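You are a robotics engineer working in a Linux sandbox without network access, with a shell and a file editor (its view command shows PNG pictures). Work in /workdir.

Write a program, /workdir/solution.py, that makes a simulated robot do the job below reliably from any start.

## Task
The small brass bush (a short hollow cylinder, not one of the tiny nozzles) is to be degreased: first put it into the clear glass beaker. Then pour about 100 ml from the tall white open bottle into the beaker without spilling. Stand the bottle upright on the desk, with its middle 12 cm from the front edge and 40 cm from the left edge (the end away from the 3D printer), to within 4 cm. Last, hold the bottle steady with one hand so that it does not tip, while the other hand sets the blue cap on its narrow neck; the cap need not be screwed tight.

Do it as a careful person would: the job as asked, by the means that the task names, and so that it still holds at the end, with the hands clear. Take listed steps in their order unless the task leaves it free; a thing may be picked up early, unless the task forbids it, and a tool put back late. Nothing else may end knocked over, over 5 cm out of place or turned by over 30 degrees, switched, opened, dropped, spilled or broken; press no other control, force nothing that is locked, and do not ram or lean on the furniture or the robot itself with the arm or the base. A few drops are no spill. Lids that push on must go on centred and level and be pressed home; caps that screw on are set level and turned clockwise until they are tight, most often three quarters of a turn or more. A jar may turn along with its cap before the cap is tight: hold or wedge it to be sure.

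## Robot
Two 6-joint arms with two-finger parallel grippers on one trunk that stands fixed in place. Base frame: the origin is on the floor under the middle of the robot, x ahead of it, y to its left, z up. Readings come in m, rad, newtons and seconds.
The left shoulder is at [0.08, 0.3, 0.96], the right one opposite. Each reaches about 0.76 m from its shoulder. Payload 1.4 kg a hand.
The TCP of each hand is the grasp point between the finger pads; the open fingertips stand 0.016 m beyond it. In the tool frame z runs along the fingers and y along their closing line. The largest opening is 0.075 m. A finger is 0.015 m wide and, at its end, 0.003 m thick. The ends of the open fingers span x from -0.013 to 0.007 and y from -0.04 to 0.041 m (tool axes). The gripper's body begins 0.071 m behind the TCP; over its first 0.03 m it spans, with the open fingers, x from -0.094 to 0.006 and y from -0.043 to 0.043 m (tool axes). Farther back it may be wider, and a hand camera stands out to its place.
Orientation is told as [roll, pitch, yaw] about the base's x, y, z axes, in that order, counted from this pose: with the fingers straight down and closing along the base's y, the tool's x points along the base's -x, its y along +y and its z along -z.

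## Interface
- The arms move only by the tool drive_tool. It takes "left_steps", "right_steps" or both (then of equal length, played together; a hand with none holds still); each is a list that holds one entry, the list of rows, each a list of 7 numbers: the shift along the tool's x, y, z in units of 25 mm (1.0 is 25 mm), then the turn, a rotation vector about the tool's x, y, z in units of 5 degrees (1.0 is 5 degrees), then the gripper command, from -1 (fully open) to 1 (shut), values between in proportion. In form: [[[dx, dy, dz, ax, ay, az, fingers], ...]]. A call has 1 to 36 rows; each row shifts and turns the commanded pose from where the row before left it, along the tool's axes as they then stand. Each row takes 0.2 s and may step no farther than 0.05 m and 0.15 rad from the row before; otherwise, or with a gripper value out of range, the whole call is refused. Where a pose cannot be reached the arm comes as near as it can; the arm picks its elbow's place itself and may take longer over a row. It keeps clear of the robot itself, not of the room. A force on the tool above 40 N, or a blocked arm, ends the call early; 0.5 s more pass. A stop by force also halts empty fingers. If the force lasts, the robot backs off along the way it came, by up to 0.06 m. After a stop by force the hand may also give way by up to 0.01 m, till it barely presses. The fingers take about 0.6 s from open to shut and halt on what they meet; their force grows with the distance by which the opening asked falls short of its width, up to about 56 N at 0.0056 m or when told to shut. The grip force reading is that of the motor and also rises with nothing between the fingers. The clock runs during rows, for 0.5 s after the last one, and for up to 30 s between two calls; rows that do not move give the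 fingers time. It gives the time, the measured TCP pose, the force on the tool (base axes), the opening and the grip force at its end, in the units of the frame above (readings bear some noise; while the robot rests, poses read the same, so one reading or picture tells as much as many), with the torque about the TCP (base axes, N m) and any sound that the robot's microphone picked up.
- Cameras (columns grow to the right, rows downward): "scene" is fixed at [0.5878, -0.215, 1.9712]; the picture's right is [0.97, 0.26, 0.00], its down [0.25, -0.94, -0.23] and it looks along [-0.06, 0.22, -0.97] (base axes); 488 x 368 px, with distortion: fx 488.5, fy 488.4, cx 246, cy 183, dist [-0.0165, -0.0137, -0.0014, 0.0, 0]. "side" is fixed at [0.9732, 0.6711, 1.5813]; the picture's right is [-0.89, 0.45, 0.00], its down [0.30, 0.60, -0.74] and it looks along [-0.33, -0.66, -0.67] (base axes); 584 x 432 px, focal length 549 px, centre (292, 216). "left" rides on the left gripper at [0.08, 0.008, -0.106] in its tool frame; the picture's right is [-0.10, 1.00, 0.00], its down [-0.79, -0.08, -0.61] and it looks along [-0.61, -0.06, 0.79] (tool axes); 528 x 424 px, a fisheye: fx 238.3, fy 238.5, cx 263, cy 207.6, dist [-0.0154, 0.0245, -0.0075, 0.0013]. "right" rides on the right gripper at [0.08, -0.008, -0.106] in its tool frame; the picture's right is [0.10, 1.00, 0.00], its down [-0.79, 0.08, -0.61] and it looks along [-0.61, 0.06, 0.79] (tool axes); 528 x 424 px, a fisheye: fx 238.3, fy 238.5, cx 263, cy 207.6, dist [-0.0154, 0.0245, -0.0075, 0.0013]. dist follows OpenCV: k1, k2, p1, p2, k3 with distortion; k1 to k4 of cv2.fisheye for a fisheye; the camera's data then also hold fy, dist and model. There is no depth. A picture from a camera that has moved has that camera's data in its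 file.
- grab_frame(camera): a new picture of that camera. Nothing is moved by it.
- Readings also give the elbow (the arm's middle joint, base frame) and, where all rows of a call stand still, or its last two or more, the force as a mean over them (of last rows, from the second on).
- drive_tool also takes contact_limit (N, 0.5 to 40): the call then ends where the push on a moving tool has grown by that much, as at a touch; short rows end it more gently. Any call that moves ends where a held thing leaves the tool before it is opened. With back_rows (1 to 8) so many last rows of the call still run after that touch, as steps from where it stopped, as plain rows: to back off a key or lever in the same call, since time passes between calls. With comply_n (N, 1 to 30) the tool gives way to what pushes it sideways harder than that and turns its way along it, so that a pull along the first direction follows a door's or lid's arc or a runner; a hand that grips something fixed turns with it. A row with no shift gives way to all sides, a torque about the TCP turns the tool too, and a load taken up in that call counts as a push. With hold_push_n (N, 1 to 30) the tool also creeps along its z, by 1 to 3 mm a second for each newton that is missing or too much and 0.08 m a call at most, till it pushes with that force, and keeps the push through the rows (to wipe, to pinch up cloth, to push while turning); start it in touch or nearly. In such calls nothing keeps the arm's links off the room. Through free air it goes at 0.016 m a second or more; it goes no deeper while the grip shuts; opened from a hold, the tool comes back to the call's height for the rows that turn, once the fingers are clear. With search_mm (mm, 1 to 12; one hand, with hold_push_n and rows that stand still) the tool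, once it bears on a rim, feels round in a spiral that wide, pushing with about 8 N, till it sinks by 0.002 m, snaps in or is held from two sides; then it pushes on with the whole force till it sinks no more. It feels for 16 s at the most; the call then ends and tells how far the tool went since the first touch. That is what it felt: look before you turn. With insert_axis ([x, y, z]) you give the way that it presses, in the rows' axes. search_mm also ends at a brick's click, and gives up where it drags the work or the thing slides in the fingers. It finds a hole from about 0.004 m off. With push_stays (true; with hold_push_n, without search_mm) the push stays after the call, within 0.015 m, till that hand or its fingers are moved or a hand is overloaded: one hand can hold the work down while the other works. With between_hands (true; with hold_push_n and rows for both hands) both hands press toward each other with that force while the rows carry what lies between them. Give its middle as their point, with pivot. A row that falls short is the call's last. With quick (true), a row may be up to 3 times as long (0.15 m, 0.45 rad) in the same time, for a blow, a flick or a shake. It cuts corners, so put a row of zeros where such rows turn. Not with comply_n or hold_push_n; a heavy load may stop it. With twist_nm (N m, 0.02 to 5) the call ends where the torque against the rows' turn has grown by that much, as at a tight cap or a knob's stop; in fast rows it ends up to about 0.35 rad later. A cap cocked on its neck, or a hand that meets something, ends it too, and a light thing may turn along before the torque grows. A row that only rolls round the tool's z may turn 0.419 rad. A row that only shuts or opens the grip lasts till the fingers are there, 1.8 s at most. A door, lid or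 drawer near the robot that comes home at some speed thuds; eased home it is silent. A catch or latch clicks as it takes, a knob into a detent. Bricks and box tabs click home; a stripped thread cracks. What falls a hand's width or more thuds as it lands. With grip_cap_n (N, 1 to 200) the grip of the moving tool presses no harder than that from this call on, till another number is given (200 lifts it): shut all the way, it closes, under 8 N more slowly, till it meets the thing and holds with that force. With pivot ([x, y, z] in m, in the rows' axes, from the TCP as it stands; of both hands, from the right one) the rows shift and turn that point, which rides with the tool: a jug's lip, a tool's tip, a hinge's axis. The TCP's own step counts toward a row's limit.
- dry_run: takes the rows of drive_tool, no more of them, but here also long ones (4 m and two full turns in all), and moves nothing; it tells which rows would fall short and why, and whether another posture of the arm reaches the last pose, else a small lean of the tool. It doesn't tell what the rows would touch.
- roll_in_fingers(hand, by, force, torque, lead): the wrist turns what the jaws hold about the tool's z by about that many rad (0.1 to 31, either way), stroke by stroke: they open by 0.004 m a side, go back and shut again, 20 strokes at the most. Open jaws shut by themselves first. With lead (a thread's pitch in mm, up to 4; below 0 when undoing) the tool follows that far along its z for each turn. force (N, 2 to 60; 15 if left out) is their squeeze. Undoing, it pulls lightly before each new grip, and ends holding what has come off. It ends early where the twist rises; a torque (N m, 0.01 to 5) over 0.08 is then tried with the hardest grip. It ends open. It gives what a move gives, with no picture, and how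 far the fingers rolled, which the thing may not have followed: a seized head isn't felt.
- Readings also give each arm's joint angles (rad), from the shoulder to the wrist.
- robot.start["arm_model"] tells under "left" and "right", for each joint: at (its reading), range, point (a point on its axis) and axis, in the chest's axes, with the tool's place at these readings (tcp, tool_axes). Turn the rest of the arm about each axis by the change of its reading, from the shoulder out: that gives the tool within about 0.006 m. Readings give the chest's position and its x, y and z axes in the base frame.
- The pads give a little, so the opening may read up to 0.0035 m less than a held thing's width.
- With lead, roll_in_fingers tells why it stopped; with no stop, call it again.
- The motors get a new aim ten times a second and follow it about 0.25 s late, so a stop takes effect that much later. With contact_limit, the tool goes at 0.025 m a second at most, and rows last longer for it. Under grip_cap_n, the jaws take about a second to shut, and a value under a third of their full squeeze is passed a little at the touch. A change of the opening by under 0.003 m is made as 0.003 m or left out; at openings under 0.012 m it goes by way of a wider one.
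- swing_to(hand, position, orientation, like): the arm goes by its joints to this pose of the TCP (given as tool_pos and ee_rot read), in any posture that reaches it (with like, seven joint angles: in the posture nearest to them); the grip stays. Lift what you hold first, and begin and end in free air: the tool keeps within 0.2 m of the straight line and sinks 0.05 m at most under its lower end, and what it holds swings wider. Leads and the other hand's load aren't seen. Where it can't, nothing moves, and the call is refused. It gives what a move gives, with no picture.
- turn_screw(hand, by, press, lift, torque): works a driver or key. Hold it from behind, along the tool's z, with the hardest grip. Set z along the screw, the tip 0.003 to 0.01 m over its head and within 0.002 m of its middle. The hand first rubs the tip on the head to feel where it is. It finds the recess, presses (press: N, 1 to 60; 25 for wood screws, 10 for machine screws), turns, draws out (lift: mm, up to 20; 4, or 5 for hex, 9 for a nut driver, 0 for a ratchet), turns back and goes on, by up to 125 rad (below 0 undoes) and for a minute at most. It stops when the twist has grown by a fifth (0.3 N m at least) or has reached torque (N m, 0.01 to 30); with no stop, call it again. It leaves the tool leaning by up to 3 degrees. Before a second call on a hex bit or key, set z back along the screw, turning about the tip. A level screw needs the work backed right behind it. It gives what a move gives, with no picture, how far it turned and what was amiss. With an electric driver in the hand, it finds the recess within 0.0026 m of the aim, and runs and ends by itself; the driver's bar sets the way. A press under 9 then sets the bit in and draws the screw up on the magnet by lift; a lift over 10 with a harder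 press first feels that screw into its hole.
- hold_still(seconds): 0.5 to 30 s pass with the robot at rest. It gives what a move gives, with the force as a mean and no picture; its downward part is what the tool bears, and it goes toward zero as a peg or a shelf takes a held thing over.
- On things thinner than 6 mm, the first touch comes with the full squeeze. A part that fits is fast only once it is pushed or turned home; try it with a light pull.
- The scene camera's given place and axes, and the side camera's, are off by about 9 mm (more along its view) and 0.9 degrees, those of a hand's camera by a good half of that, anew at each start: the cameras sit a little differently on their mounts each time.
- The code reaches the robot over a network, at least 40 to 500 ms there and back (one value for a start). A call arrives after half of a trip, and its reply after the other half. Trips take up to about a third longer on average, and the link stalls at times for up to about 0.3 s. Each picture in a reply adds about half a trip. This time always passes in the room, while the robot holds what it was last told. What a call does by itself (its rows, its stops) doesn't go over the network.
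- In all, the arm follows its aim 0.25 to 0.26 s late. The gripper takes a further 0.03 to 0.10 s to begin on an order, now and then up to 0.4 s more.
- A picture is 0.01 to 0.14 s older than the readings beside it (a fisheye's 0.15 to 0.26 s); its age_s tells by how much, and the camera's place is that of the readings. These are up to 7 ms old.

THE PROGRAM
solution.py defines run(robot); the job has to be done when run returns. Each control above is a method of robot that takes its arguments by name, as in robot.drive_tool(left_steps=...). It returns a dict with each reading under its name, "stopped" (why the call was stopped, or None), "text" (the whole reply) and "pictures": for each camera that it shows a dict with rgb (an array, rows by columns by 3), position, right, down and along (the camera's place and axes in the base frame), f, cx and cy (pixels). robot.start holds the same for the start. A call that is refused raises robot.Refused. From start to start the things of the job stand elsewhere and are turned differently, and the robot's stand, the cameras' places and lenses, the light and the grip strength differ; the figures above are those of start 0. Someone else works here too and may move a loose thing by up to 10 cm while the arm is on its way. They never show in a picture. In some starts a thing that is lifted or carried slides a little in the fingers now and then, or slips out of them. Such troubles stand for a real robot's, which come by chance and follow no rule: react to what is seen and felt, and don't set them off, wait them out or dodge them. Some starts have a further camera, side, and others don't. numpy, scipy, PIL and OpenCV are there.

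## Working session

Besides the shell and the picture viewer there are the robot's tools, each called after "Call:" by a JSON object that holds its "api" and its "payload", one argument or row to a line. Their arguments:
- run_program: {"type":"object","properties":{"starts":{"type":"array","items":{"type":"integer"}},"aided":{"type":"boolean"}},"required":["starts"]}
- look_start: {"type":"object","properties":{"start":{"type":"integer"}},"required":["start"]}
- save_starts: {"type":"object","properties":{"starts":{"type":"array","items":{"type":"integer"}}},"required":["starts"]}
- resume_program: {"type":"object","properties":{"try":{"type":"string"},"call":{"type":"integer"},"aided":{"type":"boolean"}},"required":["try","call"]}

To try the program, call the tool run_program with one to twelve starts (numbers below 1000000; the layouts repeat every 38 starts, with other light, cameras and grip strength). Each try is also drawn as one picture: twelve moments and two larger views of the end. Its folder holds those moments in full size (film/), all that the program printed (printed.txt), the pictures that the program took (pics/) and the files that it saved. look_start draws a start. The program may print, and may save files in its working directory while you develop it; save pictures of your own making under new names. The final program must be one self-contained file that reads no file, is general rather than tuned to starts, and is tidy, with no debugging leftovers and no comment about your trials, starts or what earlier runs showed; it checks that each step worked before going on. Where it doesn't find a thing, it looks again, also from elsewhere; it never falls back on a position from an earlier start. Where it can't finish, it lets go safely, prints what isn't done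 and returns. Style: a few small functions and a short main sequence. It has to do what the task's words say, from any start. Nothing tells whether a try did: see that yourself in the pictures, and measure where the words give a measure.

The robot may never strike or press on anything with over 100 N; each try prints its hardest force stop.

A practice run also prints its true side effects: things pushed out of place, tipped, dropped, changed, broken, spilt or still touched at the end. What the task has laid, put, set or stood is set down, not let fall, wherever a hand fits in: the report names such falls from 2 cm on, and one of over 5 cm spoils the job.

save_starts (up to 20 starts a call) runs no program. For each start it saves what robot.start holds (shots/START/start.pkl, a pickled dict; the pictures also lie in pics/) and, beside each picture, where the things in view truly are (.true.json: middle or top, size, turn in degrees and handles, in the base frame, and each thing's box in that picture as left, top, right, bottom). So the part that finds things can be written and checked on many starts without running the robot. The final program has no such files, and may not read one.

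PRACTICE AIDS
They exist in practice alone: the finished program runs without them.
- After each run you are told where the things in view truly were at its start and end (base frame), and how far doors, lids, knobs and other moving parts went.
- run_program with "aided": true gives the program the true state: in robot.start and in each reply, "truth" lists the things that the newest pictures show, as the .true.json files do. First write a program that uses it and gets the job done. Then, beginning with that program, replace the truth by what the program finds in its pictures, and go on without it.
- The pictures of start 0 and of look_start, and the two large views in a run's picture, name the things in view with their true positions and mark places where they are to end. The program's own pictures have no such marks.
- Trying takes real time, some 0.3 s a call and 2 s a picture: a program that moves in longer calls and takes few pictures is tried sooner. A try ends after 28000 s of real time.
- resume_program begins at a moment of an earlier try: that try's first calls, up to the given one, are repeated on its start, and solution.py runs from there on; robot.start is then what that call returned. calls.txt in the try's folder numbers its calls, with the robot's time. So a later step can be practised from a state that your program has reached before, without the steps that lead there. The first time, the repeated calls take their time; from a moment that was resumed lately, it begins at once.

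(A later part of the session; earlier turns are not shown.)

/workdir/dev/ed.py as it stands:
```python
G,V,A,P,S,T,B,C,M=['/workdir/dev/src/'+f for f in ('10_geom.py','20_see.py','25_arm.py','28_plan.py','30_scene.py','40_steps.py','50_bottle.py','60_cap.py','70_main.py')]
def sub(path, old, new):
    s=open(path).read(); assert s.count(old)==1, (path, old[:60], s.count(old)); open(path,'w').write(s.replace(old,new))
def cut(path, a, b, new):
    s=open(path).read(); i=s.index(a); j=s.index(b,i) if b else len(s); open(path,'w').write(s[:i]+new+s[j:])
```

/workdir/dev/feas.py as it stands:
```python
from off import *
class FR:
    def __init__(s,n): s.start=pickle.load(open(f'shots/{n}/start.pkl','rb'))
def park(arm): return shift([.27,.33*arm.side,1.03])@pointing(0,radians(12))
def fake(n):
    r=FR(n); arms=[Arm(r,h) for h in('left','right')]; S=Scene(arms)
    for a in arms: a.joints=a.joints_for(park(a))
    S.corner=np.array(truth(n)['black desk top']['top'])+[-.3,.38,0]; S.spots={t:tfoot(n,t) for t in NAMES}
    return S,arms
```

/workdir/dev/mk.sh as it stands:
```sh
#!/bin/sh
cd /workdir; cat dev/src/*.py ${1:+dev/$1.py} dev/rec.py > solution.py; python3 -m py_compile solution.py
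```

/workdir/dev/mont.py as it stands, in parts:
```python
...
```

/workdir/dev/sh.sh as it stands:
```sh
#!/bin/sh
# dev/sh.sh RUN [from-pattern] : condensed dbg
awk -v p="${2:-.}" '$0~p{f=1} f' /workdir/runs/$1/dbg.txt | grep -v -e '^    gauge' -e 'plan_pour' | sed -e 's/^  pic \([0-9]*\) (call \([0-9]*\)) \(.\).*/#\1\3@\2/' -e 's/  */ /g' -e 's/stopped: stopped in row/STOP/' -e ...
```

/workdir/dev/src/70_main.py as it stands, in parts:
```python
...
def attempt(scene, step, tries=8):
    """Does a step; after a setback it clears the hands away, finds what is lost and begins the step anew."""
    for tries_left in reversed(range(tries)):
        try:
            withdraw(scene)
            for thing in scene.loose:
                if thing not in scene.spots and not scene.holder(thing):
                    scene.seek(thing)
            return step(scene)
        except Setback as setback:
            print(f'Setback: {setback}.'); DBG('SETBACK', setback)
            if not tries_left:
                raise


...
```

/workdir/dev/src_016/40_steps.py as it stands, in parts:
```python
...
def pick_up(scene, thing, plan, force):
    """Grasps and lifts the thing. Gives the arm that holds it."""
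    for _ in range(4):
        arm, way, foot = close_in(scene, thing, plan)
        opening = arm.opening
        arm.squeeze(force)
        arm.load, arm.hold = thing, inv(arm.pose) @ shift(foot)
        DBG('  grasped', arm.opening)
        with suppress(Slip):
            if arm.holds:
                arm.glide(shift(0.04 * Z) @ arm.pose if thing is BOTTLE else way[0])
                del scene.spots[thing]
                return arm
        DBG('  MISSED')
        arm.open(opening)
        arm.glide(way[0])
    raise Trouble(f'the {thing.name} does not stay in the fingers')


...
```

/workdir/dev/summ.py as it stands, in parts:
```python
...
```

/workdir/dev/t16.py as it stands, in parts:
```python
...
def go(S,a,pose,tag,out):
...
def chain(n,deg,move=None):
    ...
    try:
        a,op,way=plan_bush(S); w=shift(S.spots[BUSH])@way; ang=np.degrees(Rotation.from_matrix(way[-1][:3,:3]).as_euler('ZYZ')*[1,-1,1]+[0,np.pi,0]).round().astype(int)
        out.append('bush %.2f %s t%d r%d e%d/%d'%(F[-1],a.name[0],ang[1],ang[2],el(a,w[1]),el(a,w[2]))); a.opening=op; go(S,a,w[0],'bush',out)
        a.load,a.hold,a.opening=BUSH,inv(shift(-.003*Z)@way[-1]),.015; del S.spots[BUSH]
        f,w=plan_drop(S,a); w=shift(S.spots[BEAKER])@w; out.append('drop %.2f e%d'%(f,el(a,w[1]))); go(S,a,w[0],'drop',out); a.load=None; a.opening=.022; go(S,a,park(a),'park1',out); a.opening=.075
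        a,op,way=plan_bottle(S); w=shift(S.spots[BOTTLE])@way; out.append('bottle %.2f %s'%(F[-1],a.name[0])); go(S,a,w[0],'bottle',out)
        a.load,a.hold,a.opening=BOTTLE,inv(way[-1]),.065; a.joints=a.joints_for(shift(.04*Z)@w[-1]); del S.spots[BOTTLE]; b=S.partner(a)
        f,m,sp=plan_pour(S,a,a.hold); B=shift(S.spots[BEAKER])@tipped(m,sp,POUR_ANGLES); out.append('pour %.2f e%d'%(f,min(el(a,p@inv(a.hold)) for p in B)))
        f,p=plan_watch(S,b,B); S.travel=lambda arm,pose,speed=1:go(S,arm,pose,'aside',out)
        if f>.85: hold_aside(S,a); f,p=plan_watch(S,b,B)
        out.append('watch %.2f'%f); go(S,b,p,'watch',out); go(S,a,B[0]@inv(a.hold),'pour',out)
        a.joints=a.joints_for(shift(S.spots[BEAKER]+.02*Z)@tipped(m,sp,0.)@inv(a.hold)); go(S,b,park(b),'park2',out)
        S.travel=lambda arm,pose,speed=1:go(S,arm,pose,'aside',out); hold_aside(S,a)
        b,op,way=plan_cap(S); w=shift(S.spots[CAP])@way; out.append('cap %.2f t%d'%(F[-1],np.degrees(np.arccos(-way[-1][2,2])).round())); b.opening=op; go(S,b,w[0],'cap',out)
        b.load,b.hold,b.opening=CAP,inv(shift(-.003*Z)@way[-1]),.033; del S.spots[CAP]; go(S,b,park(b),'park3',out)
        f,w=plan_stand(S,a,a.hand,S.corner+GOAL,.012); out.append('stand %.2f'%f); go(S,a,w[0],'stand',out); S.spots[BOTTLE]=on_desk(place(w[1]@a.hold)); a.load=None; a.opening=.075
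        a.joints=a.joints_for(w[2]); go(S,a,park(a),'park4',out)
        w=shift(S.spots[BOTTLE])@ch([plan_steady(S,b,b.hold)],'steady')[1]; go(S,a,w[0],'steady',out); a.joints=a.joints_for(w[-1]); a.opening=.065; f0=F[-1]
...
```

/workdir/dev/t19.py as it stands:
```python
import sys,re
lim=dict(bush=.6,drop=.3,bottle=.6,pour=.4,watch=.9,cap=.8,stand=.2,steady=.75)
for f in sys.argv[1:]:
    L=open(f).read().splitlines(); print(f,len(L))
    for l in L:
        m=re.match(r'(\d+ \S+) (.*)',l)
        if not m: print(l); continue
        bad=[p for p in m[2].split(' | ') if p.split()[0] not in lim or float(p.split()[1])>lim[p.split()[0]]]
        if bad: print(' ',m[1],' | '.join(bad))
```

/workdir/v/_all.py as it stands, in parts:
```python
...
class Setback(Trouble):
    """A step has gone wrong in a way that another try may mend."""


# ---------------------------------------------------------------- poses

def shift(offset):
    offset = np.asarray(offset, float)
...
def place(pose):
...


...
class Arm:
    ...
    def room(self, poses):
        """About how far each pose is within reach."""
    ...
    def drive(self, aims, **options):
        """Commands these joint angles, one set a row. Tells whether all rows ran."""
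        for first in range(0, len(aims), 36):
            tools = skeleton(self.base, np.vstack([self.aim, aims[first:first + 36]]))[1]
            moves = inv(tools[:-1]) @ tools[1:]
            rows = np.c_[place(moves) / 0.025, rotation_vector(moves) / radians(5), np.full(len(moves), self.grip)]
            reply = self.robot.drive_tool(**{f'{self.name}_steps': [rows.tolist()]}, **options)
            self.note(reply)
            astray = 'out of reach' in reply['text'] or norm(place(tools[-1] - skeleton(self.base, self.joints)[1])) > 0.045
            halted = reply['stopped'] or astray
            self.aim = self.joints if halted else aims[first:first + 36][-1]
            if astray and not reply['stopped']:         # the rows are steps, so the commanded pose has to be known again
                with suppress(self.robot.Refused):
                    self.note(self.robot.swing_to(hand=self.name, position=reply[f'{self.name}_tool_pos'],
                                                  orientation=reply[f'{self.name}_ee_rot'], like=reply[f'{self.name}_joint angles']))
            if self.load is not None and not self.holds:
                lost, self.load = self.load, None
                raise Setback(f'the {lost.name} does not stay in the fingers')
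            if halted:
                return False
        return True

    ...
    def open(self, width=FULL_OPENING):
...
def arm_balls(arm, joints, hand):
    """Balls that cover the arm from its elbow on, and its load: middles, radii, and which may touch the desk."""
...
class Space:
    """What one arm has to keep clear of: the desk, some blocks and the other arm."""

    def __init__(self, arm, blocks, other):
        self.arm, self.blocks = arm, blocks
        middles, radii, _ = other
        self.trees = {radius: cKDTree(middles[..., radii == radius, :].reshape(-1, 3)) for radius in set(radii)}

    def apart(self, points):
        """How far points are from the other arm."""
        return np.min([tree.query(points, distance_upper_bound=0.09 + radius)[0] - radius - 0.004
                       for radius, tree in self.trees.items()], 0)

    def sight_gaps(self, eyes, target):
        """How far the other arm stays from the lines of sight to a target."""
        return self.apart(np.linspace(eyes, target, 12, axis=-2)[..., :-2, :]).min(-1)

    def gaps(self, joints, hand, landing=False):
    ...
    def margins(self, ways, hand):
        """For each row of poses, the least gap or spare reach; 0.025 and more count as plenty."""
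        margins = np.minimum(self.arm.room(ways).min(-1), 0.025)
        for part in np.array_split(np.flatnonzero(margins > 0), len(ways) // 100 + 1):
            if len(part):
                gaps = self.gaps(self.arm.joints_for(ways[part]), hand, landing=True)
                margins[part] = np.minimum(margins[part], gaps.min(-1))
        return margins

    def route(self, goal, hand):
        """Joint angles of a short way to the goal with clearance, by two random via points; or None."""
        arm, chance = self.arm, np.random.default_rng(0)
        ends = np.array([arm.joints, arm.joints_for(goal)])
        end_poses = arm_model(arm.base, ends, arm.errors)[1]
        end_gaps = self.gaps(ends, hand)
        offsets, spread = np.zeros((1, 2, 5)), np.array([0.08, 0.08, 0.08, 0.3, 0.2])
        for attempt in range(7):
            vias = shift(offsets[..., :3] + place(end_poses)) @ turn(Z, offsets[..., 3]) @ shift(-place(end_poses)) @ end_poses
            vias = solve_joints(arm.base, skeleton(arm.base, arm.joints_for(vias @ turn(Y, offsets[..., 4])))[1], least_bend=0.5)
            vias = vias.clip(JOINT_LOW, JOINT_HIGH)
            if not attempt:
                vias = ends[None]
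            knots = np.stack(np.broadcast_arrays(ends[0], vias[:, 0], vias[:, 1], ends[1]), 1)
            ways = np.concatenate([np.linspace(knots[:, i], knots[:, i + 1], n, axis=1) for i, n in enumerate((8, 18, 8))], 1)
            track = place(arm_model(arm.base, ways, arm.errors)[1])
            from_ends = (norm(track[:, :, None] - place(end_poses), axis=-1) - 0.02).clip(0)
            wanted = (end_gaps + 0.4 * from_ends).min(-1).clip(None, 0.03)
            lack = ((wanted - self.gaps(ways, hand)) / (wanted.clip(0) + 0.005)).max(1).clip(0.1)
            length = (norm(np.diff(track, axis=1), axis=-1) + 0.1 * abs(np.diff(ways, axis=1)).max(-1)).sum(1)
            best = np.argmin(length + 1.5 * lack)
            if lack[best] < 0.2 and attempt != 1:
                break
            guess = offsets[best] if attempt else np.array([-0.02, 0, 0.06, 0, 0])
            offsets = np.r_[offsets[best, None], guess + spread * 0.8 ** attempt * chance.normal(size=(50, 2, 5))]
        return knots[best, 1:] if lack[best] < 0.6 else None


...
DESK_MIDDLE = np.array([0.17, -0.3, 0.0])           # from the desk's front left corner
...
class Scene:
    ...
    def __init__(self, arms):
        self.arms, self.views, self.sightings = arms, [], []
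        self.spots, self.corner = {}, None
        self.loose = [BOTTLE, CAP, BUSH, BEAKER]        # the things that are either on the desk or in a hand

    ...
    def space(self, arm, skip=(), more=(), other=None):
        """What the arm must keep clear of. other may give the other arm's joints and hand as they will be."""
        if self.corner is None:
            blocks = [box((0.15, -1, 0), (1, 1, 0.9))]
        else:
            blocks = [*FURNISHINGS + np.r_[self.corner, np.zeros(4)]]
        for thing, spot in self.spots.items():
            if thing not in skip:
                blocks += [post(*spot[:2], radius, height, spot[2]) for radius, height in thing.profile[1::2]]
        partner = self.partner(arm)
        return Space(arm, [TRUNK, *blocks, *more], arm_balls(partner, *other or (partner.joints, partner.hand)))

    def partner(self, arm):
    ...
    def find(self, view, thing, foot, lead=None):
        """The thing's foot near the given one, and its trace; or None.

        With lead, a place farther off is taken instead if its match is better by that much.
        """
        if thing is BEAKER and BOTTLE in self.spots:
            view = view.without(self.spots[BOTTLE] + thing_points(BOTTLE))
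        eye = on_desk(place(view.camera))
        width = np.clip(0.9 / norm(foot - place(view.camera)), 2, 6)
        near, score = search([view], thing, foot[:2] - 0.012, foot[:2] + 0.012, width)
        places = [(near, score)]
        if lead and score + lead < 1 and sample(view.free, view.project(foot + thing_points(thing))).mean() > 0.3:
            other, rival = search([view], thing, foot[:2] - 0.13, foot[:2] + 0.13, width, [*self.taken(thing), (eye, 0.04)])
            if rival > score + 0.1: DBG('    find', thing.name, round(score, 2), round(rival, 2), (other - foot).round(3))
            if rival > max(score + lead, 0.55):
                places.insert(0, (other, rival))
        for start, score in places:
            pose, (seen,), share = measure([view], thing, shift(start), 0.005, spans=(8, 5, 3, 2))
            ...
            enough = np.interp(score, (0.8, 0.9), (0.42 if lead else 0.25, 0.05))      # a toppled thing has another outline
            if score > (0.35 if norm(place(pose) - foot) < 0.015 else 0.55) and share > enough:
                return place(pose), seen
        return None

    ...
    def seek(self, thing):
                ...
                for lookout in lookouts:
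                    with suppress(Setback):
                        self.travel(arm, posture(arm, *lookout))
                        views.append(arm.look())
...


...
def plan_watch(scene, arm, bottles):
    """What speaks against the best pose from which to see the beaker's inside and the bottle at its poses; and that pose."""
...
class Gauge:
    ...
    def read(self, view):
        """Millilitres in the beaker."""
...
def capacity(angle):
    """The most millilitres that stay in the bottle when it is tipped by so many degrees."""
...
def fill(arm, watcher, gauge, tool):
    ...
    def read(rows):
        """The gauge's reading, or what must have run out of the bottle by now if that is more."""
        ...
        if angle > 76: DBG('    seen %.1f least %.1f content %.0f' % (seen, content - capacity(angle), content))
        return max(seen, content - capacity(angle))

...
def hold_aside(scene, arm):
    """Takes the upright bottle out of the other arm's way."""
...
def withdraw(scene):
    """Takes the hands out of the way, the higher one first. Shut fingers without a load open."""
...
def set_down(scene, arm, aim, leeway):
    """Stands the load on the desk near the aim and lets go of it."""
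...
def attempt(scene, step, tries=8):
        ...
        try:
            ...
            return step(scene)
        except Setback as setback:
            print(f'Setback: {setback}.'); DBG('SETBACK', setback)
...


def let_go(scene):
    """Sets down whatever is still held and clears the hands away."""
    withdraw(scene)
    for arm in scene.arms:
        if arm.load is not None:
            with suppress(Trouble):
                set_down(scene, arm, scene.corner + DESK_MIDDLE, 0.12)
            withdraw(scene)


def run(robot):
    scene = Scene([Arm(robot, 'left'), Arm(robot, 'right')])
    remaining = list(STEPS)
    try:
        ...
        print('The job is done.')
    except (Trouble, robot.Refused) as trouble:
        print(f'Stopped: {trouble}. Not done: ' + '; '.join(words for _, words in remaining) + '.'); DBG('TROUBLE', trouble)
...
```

```bash
cd /workdir && python3 - <<'E'
import sys; sys.path.insert(0,'dev')
from ed import *
sub(G,'''    """A step has gone wrong in a way that another try may mend."""
''','''    """A step has gone wrong in a way that another try may mend."""


class Slip(Exception):
    """A held thing has left the fingers."""
''')
sub(A,"raise Setback(f'the {lost.name} does not stay in the fingers')","raise Slip(f'the {lost.name} has left the fingers')")
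sub(T,"    with suppress(Setback):\n        if arm.holds:","    with suppress(Slip):\n        if arm.holds:")
sub(M,"except Setback as setback:","except (Setback, Slip) as setback:")
sub(M,"except (Trouble, robot.Refused) as trouble:","except (Trouble, Slip, robot.Refused) as trouble:")
cut(M,"def let_go(","def run(",'''def let_go(scene):
    """Sets down whatever is still held and clears the hands away."""
    for _ in range(3):
        with suppress(Trouble, Slip):
            withdraw(scene)
            for arm in scene.arms:
                if arm.load is not None:
                    set_down(scene, arm, scene.corner + DESK_MIDDLE, 0.12)
                    withdraw(scene)
            return


''')
E
cat dev/mock.py
```

```text
# python3 dev/mock.py LAYOUT [events..] : runs solution.py on a crude offline robot (logic smoke test)
# events: move:THING:k (at the k-th call with the TCP within 15cm)  slip:THING:k (k-th call while held)  slide:THING:k  miss (first press fails)
from off import *
class Mock:
    Refused=type('Refused',(Exception,),{})
    def __init__(s,n,events):
        st=pickle.load(open(f'shots/{n}/start.pkl','rb')); s.st=st; s.t=0; s.ev=[e.split(':') for e in events]; s.rng=np.random.default_rng(n); s.calls=0; s.pics=0
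        s.corner=np.array(truth(n)['black desk top']['top'])+[-.3,.38,0]
        s.P={t:shift(tfoot(n,t)) for t in NAMES}; s.ml=0; s.seated=False; s.count={}
        s.A={h:Arm(type('R',(),{'start':st}),h) for h in('left','right')}; s.cmd={h:a.pose for h,a in s.A.items()}; s.held={h:None for h in s.A}
        s.start={**st,**s.readings()}
    def readings(s):
        r=dict(time=s.t,stopped=None,text='')
        for h,a in s.A.items():
            r[h+'_tool_pos']=place(a.pose).tolist(); r[h+'_ee_rot']=Rotation.from_matrix((a.pose@turn(Y,-np.pi))[:3,:3]).as_euler('xyz').tolist(); r[h+'_grip_width']=a.opening; r[h+'_ft_force']=[0,0,0]
        return r
    def fire(s,kind,th):
        for e in s.ev:
            if e[0]==kind and e[1] in th.name:
                s.count[id(e)]=s.count.get(id(e),0)+1
                if s.count[id(e)]==int(e[2]): print('  EVENT',e,'call',s.calls); return True
    def drop(s,th):
        p=place(s.P[th]); b=place(s.P[BOTTLE]); z=.75
        if th is BUSH and norm((p-place(s.P[BEAKER]))[:2])<.03: z=.754
        if th is CAP and p[2]>.89:
            d=norm((p-b)[:2])
            if d<.0025: p=b; z=.896; s.seated=True
            elif d<.011: z=.905
            else: p=b+unit((p-b)*[1,1,0])*.1
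        s.P[th]=shift([p[0],p[1],z])
    def drive_tool(s,left_steps=None,right_steps=None,hold_push_n=None,**k):
        h='left' if left_steps else 'right'; rows=np.array((left_steps or right_steps)[0]); a=s.A[h]; s.calls+=1; stop=None
        assert 1<=len(rows)<=36 and norm(rows[:,:3],axis=1).max()*.025<=.05 and radians(5)*norm(rows[:,3:6],axis=1).max()<=.15 and abs(rows[:,6]).max()<=1, rows
        for r in rows:
            s.cmd[h]=s.cmd[h]@shift(r[:3]*.025)@turn(r[3:6]*radians(5)); s.move(h); s.t+=.2
            if s.held[h]: s.P[s.held[h][0]]=a.pose@s.held[h][1]
            s.flow(.2)
        s.t+=.6; s.flow(.6); ask=(1-rows[-1,6])/2*.075
        if s.held[h]:
            th=s.held[h][0]
            if s.fire('slide',th): s.held[h]=(th,shift([.003,0,.004])@turn(Y,.08)@s.held[h][1])
            if ask>2*th.radius or s.fire('slip',th): s.held[h]=None; s.drop(th); a.opening=ask; stop=None if ask>.005 else 'slip'
        else:
            was,a.opening=a.opening,ask
            for th in (BUSH,CAP,BOTTLE):
                q=carry(inv(s.P[th])@a.pose,np.array([[0,0,.007]]))[0]
                if ask<2*th.radius<was and norm(q)<.12: print("  grip",th.name,q*1e3)
                if ask<2*th.radius<was and norm(q[:2])<th.radius+.005 and -.002<q[2]<th.height+.007: s.held[h]=(th,inv(a.pose)@s.P[th]); a.opening=2*th.radius-.001
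        for th in NAMES:
            if all(not x or x[0] is not th for x in s.held.values()) and norm(place(a.pose-s.P[th]))<.2 and s.fire('move',th):
                for _ in range(200):
                    d=place(turn(Z,s.rng.uniform(0,6.3))@shift(X*s.rng.uniform(.04,.1))); p=place(s.P[th])+d
                    if all(norm((p-place(q))[:2])>t.radius+th.radius+.02 for t,q in s.P.items() if t is not th) and p[0]>s.corner[0]+.05 and norm(p-place(a.pose))>.1 and min(norm((p-b.base)[:2]) for b in s.A.values())<.68: break
                if th is BEAKER and s.P[BUSH][2,3]>.753: s.P[BUSH]=shift(d)@s.P[BUSH]
                s.P[th]=shift(p); print('   moved by',d*1e3)
        return {**s.readings(),'stopped':stop}
    def move(s,h):
        a=s.A[h]; th=s.held[h] and s.held[h][0]; c=solve_joints(a.base,s.cmd[h])+SAG*(th is BOTTLE)*.9
        if not hasattr(a,'pl'): a.pl=PLAY*s.rng.uniform(.7,1.3,6); a.free=a.joints; a.inside=False
        a.free=a.joints=a.free.clip(c-a.pl,c+a.pl); p=a.pose
        low=carry(p,np.array([[.006,a.opening/2+.002,.016],[.006,-a.opening/2-.002,.016]]))[:,2].min(); up=max(.75-low,0)*Z
        if th:
            f=place(p@s.held[h][1]); up=max(up[2],.75-f[2])*Z; d=f-place(s.P[BOTTLE])
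            if th is CAP and norm(d[:2])<.03 and d[2]<.155:
                a.inside|=norm(d[:2]+s.bias)<.002
                up=(max(.146-d[2],0)*Z-d*[1,1,0]) if a.inside else (.155-d[2])*np.array([.3,0,1])
            else: a.inside=False
        if up.any(): a.joints=solve_joints(a.base,shift(up)@p)
    bias=np.array([0,.0005])
    def flow(s,dt):
        ang=np.degrees(np.arccos(min(s.P[BOTTLE][2,2],1))); d=max(0,min(220,(ang-81.5)*11.5)-s.ml)*(1-np.exp(-dt/2)); s.ml+=d
        if d>.01 and norm((carry(s.P[BOTTLE],.155*Z[None])[0]-place(s.P[BEAKER]))[:2])>.03: print('SPILL')
    def grab_frame(s,camera):
        a=s.A[camera]; C=a.pose@a.mount; pic=dict(s.st['pictures'][camera],position=place(C),right=C[:3,0],down=C[:3,1],along=C[:3,2]); s.pics+=1
        v=View.__new__(View); v.focal=np.array([pic['f'],pic['fy']]); v.centre=np.array([pic['cx'],pic['cy']]); an=np.linspace(0,1.3,300); v.lens=an,an*np.polyval([*pic['dist'][::-1],1],an**2)
        if not hasattr(a,'rays'): a.rays=v.rays(np.stack(np.meshgrid(np.arange(528.),np.arange(424.)),-1)).astype(np.float32)
        d=a.rays@np.float32(C[:3,:3].T); o=np.float32(place(C)); lo,hi=np.float32([-1,-2,0]),np.float32([s.corner[0]+.7,2,2.6])
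        t=np.where(d>0,hi-o,lo-o)/d; hit=o+d*t.min(-1,keepdims=True); f=np.clip(np.sin(hit*7+.8)*25,-1,1).prod(-1)
        im=(205+20*f)[...,None]*np.float32([1,.98,.9]); p=o+d*((.75-o[2])/np.minimum(d[...,2:],-1e-6))-np.float32(s.corner)
        on=np.clip(np.minimum(np.minimum(p[...,0],.6-p[...,0]),np.minimum(-p[...,1],p[...,1]+.76))/.002+.5,0,1)[...,None]; im=im*(1-on)+on*60
        def paint(pts,col,al=1):
            q=carry(inv(C),pts)
            if (q[:,2]<-.3*norm(q,axis=1)).any(): return
            m=np.zeros((424*3,528*3),np.uint8); cv2.fillConvexPoly(m,cv2.convexHull((v.pixels(q)*3+.5).round().astype(np.int32)),255); m=cv2.resize(cv2.erode(m,np.ones((2,2))),(528,424),interpolation=cv2.INTER_AREA)[...,None]*np.float32(al/255)
            im[:]=im*(1-m)+m*np.float32(col)
        ring=lambda r,z:np.c_[r*np.cos(np.arange(48)*np.pi/24),r*np.sin(np.arange(48)*np.pi/24),np.full(48,z)]
        for th in sorted(NAMES,key=lambda t:(t is CAP and s.P[t][2,3]>.88,-norm(place(s.P[t])-o))):
            for (r0,z0),(r1,z1) in zip(th.profile,th.profile[1:]):
                for za,zb in zip(np.linspace(0,1,5),np.linspace(0,1,5)[1:]) if th is BOTTLE else ((0,1),):
                    paint(carry(s.P[th],np.r_[ring(r0+(r1-r0)*za,z0+(z1-z0)*za-.0003),ring(r0+(r1-r0)*zb,z0+(z1-z0)*zb)]),{BUSH:(170,120,40),CAP:(40,110,160),BOTTLE:(185,188,195),BEAKER:(180,180,180)}[th],.15 if th is BEAKER else 1)
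            if th is BEAKER and s.ml>1: paint(carry(s.P[th],np.r_[ring(.0335,.004),ring(.0335,.004+s.ml/3526)]),(170,180,200),.2)
        for part in hand_parts(a.opening):
            for pair in zip(part,part[1:]): paint(carry(a.pose,np.concatenate(pair)),(50,50,52))
        pic['rgb']=np.uint8(np.clip(im+s.rng.normal(0,1.5,im.shape),0,255)); s.t+=.3
        return dict(pictures={camera:pic},truth=[dict(name=n,centre=place(s.P[t]@shift(Z*t.height/2)).tolist(),tilt=0) for t,n in NAMES.items()])
if __name__=='__main__':
    import runpy; n=int(sys.argv[1]); m=Mock(n,sys.argv[2:]); d='runs/mock_start%d'%n; os.makedirs(d,exist_ok=True); os.chdir(d); t0=time.process_time()
    runpy.run_path('/workdir/solution.py')['run'](m)
    print('mock',n,'calls',m.calls,'pics',m.pics,'cpu %.0f'%(time.process_time()-t0),'| bush in',m.P[BUSH][2,3]>.753,'ml %.0f'%m.ml,'goal off %.0f'%(1e3*norm(place(m.P[BOTTLE])-m.corner-GOAL)),'seated',m.seated,'held',[x and x[0].name for x in m.held.values()])
```

```bash
cd /workdir && sh dev/mk.sh && cat > dev/fuzz.py <<'E'
# python3 dev/fuzz.py SEED COUNT PARITY : mock runs with random troubles
import sys,subprocess,random
R=random.Random(int(sys.argv[1]))
for _ in range(int(sys.argv[2])):
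    n=R.randrange(19)*2+int(sys.argv[3]); ev=[]
    for _ in range(R.choice([1,2,3])):
        kind=R.choice(['slip','slip','slide','move']); th=R.choice(['bush','bottle','cap']+['beaker']*(kind=='move'))
        ev.append('%s:%s:%d'%(kind,th,R.randint(1,4 if kind=='move' else {'bush':18,'bottle':60,'cap':35}[th])))
    p=subprocess.run(['python3','dev/mock.py',str(n),*ev],capture_output=True,text=True); L=p.stdout.strip().split('\n')
    print(n,*ev,'|',*[l[:70] for l in L if l.startswith(('Stopped','SPILL'))][:2],'setbacks',sum(l.startswith('Setback') for l in L),L[-1].split('|')[-1],*p.stderr.strip().split('\n')[-4:],flush=True)
E
python3 - <<'E'
s=open('/workdir/dev/t16.py').read()
s=s.replace("""        f,p=plan_watch(S,b,B); S.travel=lambda arm,pose,speed=1:go(S,arm,pose,'aside',out)
        if f>.85: hold_aside(S,a); f,p=plan_watch(S,b,B)""","""        S.travel=lambda arm,pose,speed=1:go(S,arm,pose,'aside',out); hold_aside(S,a); f,p=plan_watch(S,b,B)""")
open('/workdir/dev/t16.py','w').write(s)
E
(python3 dev/mock.py 31 slip:bottle:3 2>&1 | tail -n 2 > v/m2.txt & python3 dev/mock.py 28 slip:cap:4 2>&1 | tail -n 2 > v/m1.txt; wait); cat v/m1.txt v/m2.txt; (python3 dev/t16.py 0 > v/c0.txt 2>&1 & python3 dev/t16.py -5 > v/c1.txt 2>&1; wait); python3 dev/t19.py v/c0.txt v/c1.txt
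```

```text
The job is done.
mock 28 calls 256 pics 74 cpu 121 | bush in True ml 84 goal off 5 seated True held [None, None]
The job is done.
mock 31 calls 306 pics 70 cpu 86 | bush in True ml 92 goal off 3 seated True held [None, None]
Still running in the background as job /tmp/bash_jobs.1000/38ae66cdf3f6 (pid 9080).
```

```bash
cd /workdir && grep "seen\|pour \|poured" runs/mock_start28/dbg.txt | grep -v plan | tail -14 | cut -c1-70; cat > dev/t37.py <<'E'
from off import *
import re
cap=lru_cache(None)(capacity)
for d in sorted(glob.glob('runs/01[678]*')+glob.glob('runs/02[1-9]*')):
    if not os.path.exists(d+'/dbg.txt'): continue
    R=[(float(a),float(b)) for a,b in re.findall(r'  pour (\S+) true \S+ ml (\S+)',open(d+'/dbg.txt').read())]; c=0; o=[]
    for a,g in R:
        c=0 if g<10 else c or g+cap(a)
        if c: o.append(round(c-cap(a)-g))
    if o: print(d[5:8],d[14:],round(c),o,end='; ')
E
python3 dev/t37.py
```

```text
    seen 30.0 least 37.7 content 184
  pour 85.5 true 85.5 ml 37.7 rate 17.4 t 172.9 [0 -0.1 -0.1]
    seen 43.2 least 56.2 content 184
  pour 87.0 true 87.0 ml 56.2 rate 16.9 t 174.0 [0.1 -0.1 -0]
    seen 55.5 least 65.4 content 184
  pour 87.7 true 87.8 ml 65.4 rate 8.4 t 175.1 [0.1 -0.1 -0]
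    seen 67.9 least 78.5 content 184
  pour 88.8 true 88.8 ml 78.5 rate 11.8 t 176.2 [0.1 -0.1 -0]
    seen 75.8 least 81.4 content 184
  pour 89.1 true 89.1 ml 81.4 rate 2.6 t 177.3 [0 0 -0]
    seen 86.4 least 91.7 content 184
  pour 89.9 true 90.0 ml 91.7 rate 9.4 t 178.4 [0.1 -0.1 -0]
    seen 88.1 least 91.7 content 184
  poured 91.693510680305
016 1 178 [0, 6, 7, 2, -8, -19]; 016 11 187 [0, -4, 0, -8, -20]; 016 14 165 [0, -8, -14, -16, -24, -29, -31]; 016 26 196 [0, 2, 7, 6, -2, -15]; 016 3 198 [0, 8, 8, 8, 4, -2, -12]; 016 6 133 [0, -8, -16, -20, -27, -39]; 016 9 177 [0, -6, -12, -20, -29, -32, -40]; 017 38 167 [0, -6, -13, -16, -19, -28]; 017 48 182 [0, 1, 4, 2, -6, -19]; 017 51 173 [0, -6, -10, -16, -21, -28]; 017 63 196 [0, 7, 9, 11, 10, 2]; 018 40 145 [0, -3, -3, -8, -18]; 018 45 156 [0, 0, -5, -9, -19]; 018 48 146 [0, 0, -4, -16, -27]; 018 63 169 [0, 2, 3, 3, -9]; 018 68 165 [0, -8, -8, -6, -12, -25]; 018 92 107 [0, -4, -13, -27]; 021 118 170 [0, 0, -2, -7, -16, -26]; 021 119 167 [0, 7, 20, 16, 18, 26, 29, 23, 18, 22, 24, 25, 6]; 021 122 171 [0, 3, 2, -5, -16, -24, -26]; 021 126 111 [0, -8, -16, -18, -28]; 021 131 135 [0, -8, -11, -10, -18, -31]; 021 132 160 [0, 3, 5, -1, -12, -23]; 021 133 167 [0, -1, -2, -3, -9, -23]; 021 134 173 [0, 4, 1, -4, -12, -20]; 021 135 171 [0, 4, 0, -9, -15, -30]; 021 137 156 [0, 1, 1, -5, -18]; 
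```

```bash
cd /workdir && python3 - <<'E'
import sys; sys.path.insert(0,'dev')
from ed import *
sub(B,"return max(seen, content - capacity(angle))","return max(seen, 0.95 * (content - capacity(angle)))")
E
sleep 240; cat /tmp/bash_jobs.1000/38ae66cdf3f6/stdout | tail -30; wc -l v/c0.txt v/c1.txt
```

```text
The job is done.
mock 28 calls 256 pics 74 cpu 121 | bush in True ml 84 goal off 5 seated True held [None, None]
The job is done.
mock 31 calls 306 pics 70 cpu 86 | bush in True ml 92 goal off 3 seated True held [None, None]
  27 v/c0.txt
  28 v/c1.txt
  55 total
```

```bash
cd /workdir && tail -n +5 /tmp/bash_jobs.1000/38ae66cdf3f6/stdout | cut -c1-150; sh dev/mk.sh; python3 dev/mock.py 27 | tail -n 2
```

```text
v/c0.txt 38
  16 +0 bush 1.43 r t56 r0 e52/36 | drop inf e13
  25 +0 bush 0.62 l t60 r30 e52/36
  30 +0 bush 1.05 l t60 r30 e54/39 | drop 0.39 e57 | bottle 1.19 l | pour 1.02 e40
  35 +0 bush 0.63 l t58 r30 e45/34
v/c1.txt 38
  0 -5 bush 1.12 l t64 r40 e54/38 | cap 0.94 t53
  5 -5 bush 0.84 r t54 r20 e39/39
  6 -5 cap 0.95 t53
  9 -5 bush 0.63 l t58 r20 e37/36 | cap 0.91 t53 | steady 0.80 seat 0.65 sep 125 gap 7 e95/46
  13 -5 bush 2.13 l t64 r40 e51/33
  16 -5 bush 4.62 r t60 r40 e50/32 | drop inf e13
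  17 -5 bush 1.24 l t64 r40 e55/39
  20 -5 cap 0.81 t53
  23 -5 bottle 0.65 l | pour 0.48 e47
  25 -5 TROUBLE the bush is out of reach
  30 -5 bush 3.33 l t64 r40 e51/32 | drop inf e13 | TROUBLE the bottle cannot be handled where things stand
  32 -5 bush 0.90 l t60 r30 e52/35
  34 -5 bush 1.33 l t64 r40 e53/36
  35 -5 bush 2.02 l t64 r40 e49/29
Stopped: the bottle is not where it was. Not done: set the cap on the bottle.
mock 27 calls 280 pics 82 cpu 120 | bush in True ml 96 goal off 2 seated False held [None, None]
```

```bash
cd /workdir && sh dev/sh.sh mock_start27 | tail -n 32 | cut -c1-190; python3 dev/lg.py mock_start27 pics 46,47,48,49 0.7
```

```text
 true cap est-true [-1.4 -0.9 1.7] tilt 0 cap-neck [-186.8 268.1 74] 0
#69l@295  true cap est-true [-1.6 -0.8 1.1] tilt 0 cap-neck [-45 118 74.9] 0
#70l@298  true cap est-true [-0.7 1 0.8] tilt 0 cap-neck [53.1 211.7 76.2] 0
#71l@301  seek bottle left 0.940509548441401 [0.47 -0.1 0.75]
 plan_steady 0.36 (array([66, 85]), np.float64(0.104))
 plan_steady 0.36 (array([66, 85]), np.float64(0.104))
#72r@308  watch bottle 0.34 0.71 None
SETBACK the bottle is not where it was
 true cap est-true [-1.4 -0.9 1.7] tilt 0 cap-neck [-186.8 268.1 74] 0
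#73l@313  true cap est-true [-1.6 -0.8 1.1] tilt 0 cap-neck [-44.9 118 74.9] 0
#74l@316  true cap est-true [-0.8 1 0.8] tilt 0 cap-neck [53.2 211.7 76.2] 0
#75l@319  seek bottle left 0.9403585998116801 [0.47 -0.1 0.75]
 plan_steady 0.36 (array([66, 85]), np.float64(0.104))
 plan_steady 0.36 (array([66, 85]), np.float64(0.104))
#76r@326  watch bottle 0.34 0.68 None
SETBACK the bottle is not where it was
 true cap est-true [-1.4 -0.9 1.7] tilt 0 cap-neck [-186.8 268.1 74] 0
#77l@331  true cap est-true [-1.6 -0.8 1.1] tilt 0 cap-neck [-44.9 118 74.9] 0
#78l@334  true cap est-true [-0.8 1 0.8] tilt 0 cap-neck [53.2 211.7 76.2] 0
#79l@337  seek bottle left 0.9403204356174728 [0.47 -0.1 0.75]
 plan_steady 0.36 (array([66, 85]), np.float64(0.104))
 plan_steady 0.36 (array([66, 85]), np.float64(0.104))
#80r@344  watch bottle 0.34 0.73 None
SETBACK the bottle is not where it was
TROUBLE the bottle is not where it was
 true cap est-true [-0.8 -0.2 0.3] tilt 0
#81l@351  hold [0.1 0.1 0.2] [-0 -0.2 0] 0.27
 above [-0.1 0.1 4.4]
 land [-0.1 0.1 -4.9] elbow 85.0
 land [-0 0 -4.9]
 down [-0 0 0.1]
 opened [-0 0 0.1]
```

View /workdir/v/a.png

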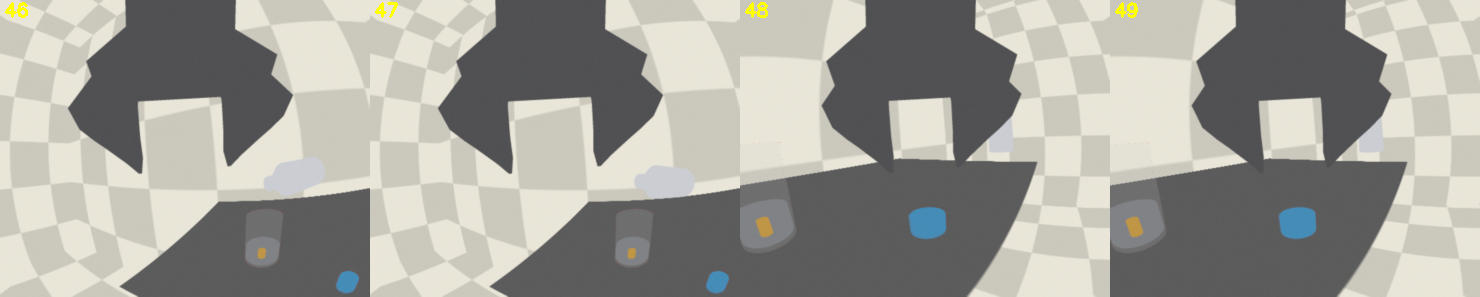

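```bash
cd /workdir && python3 - <<'E'
import sys; sys.path.insert(0,'dev')
from ed import *
sub(S,"if score > (0.35 if norm(place(pose) - foot) < 0.015 else 0.55) and share > enough:","if share > enough and max(score, share - 0.25) > (0.35 if norm(place(pose) - foot) < 0.015 else 0.55):")
sub(P,'''    """What one arm has to keep clear of: the desk, some blocks and the other arm."""

    def __init__(self, arm, blocks, other):
        self.arm, self.blocks = arm, blocks
''','''    """What one arm has to keep clear of: the desk, some blocks and the other arm.

    After setbacks, chance has a say among good ways, so that each try differs from the last.
    """

    def __init__(self, arm, blocks, other, setbacks):
        self.arm, self.blocks = arm, blocks
        self.chance, self.whim = np.random.default_rng(setbacks), 0.016 if setbacks else 0.0
''')
sub(P,"margins = np.minimum(self.arm.room(ways).min(-1), 0.025)","margins = np.minimum(self.arm.room(ways).min(-1), 0.025 - self.whim * self.chance.random(len(ways)))")
sub(P,"        arm, chance = self.arm, np.random.default_rng(0)\n","        arm = self.arm\n")
sub(P,"* chance.normal(size","* self.chance.normal(size")
sub(S,"arm_balls(partner, *other or (partner.joints, partner.hand)))","arm_balls(partner, *other or (partner.joints, partner.hand)), self.setbacks)")
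sub(S,"        self.spots, self.corner = {}, None\n","        self.spots, self.corner, self.setbacks = {}, None, 0\n")
cut(M,"    for tries_left in reversed","        try:\n            withdraw","    for scene.setbacks in range(tries):\n")
sub(M,"if not tries_left:","if scene.setbacks == tries - 1:")
E
sed -i 's/    for scene.setbacks in range(tries):/    for setbacks in range(tries):\n        scene.setbacks = setbacks/; s/if scene.setbacks == tries - 1/if setbacks == tries - 1/' dev/src/70_main.py; sed -n '/^def attempt/,/^def let_go/p' dev/src/70_main.py; sh dev/mk.sh; (python3 dev/mock.py 27 | tail -n 2 > v/m1.txt & python3 dev/mock.py 32 move:beaker:2 slip:cap:22 2>&1 | tail -n 3 > v/m2.txt; wait); cat v/m1.txt v/m2.txt
```

```text
def attempt(scene, step, tries=8):
    """Does a step; after a setback it clears the hands away, finds what is lost and begins the step anew."""
    for setbacks in range(tries):
        scene.setbacks = setbacks
        try:
            withdraw(scene)
            for thing in scene.loose:
                if thing not in scene.spots and not scene.holder(thing):
                    scene.seek(thing)
            return step(scene)
        except (Setback, Slip) as setback:
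            print(f'Setback: {setback}.'); DBG('SETBACK', setback)
            if setbacks == tries - 1:
                raise


def let_go(scene):
The job is done.
mock 27 calls 208 pics 66 cpu 61 | bush in True ml 96 goal off 5 seated True held [None, None]
Setback: the cap has left the fingers.
Stopped: the cap is not found. Not done: set the cap on the bottle.
mock 32 calls 256 pics 76 cpu 75 | bush in True ml 93 goal off 4 seated True held [None, None]
```

```bash
cd /workdir
(nohup python3 dev/fuzz.py 1 12 0 > v/f0.txt 2>&1 &)
```

```text
(no output)
```

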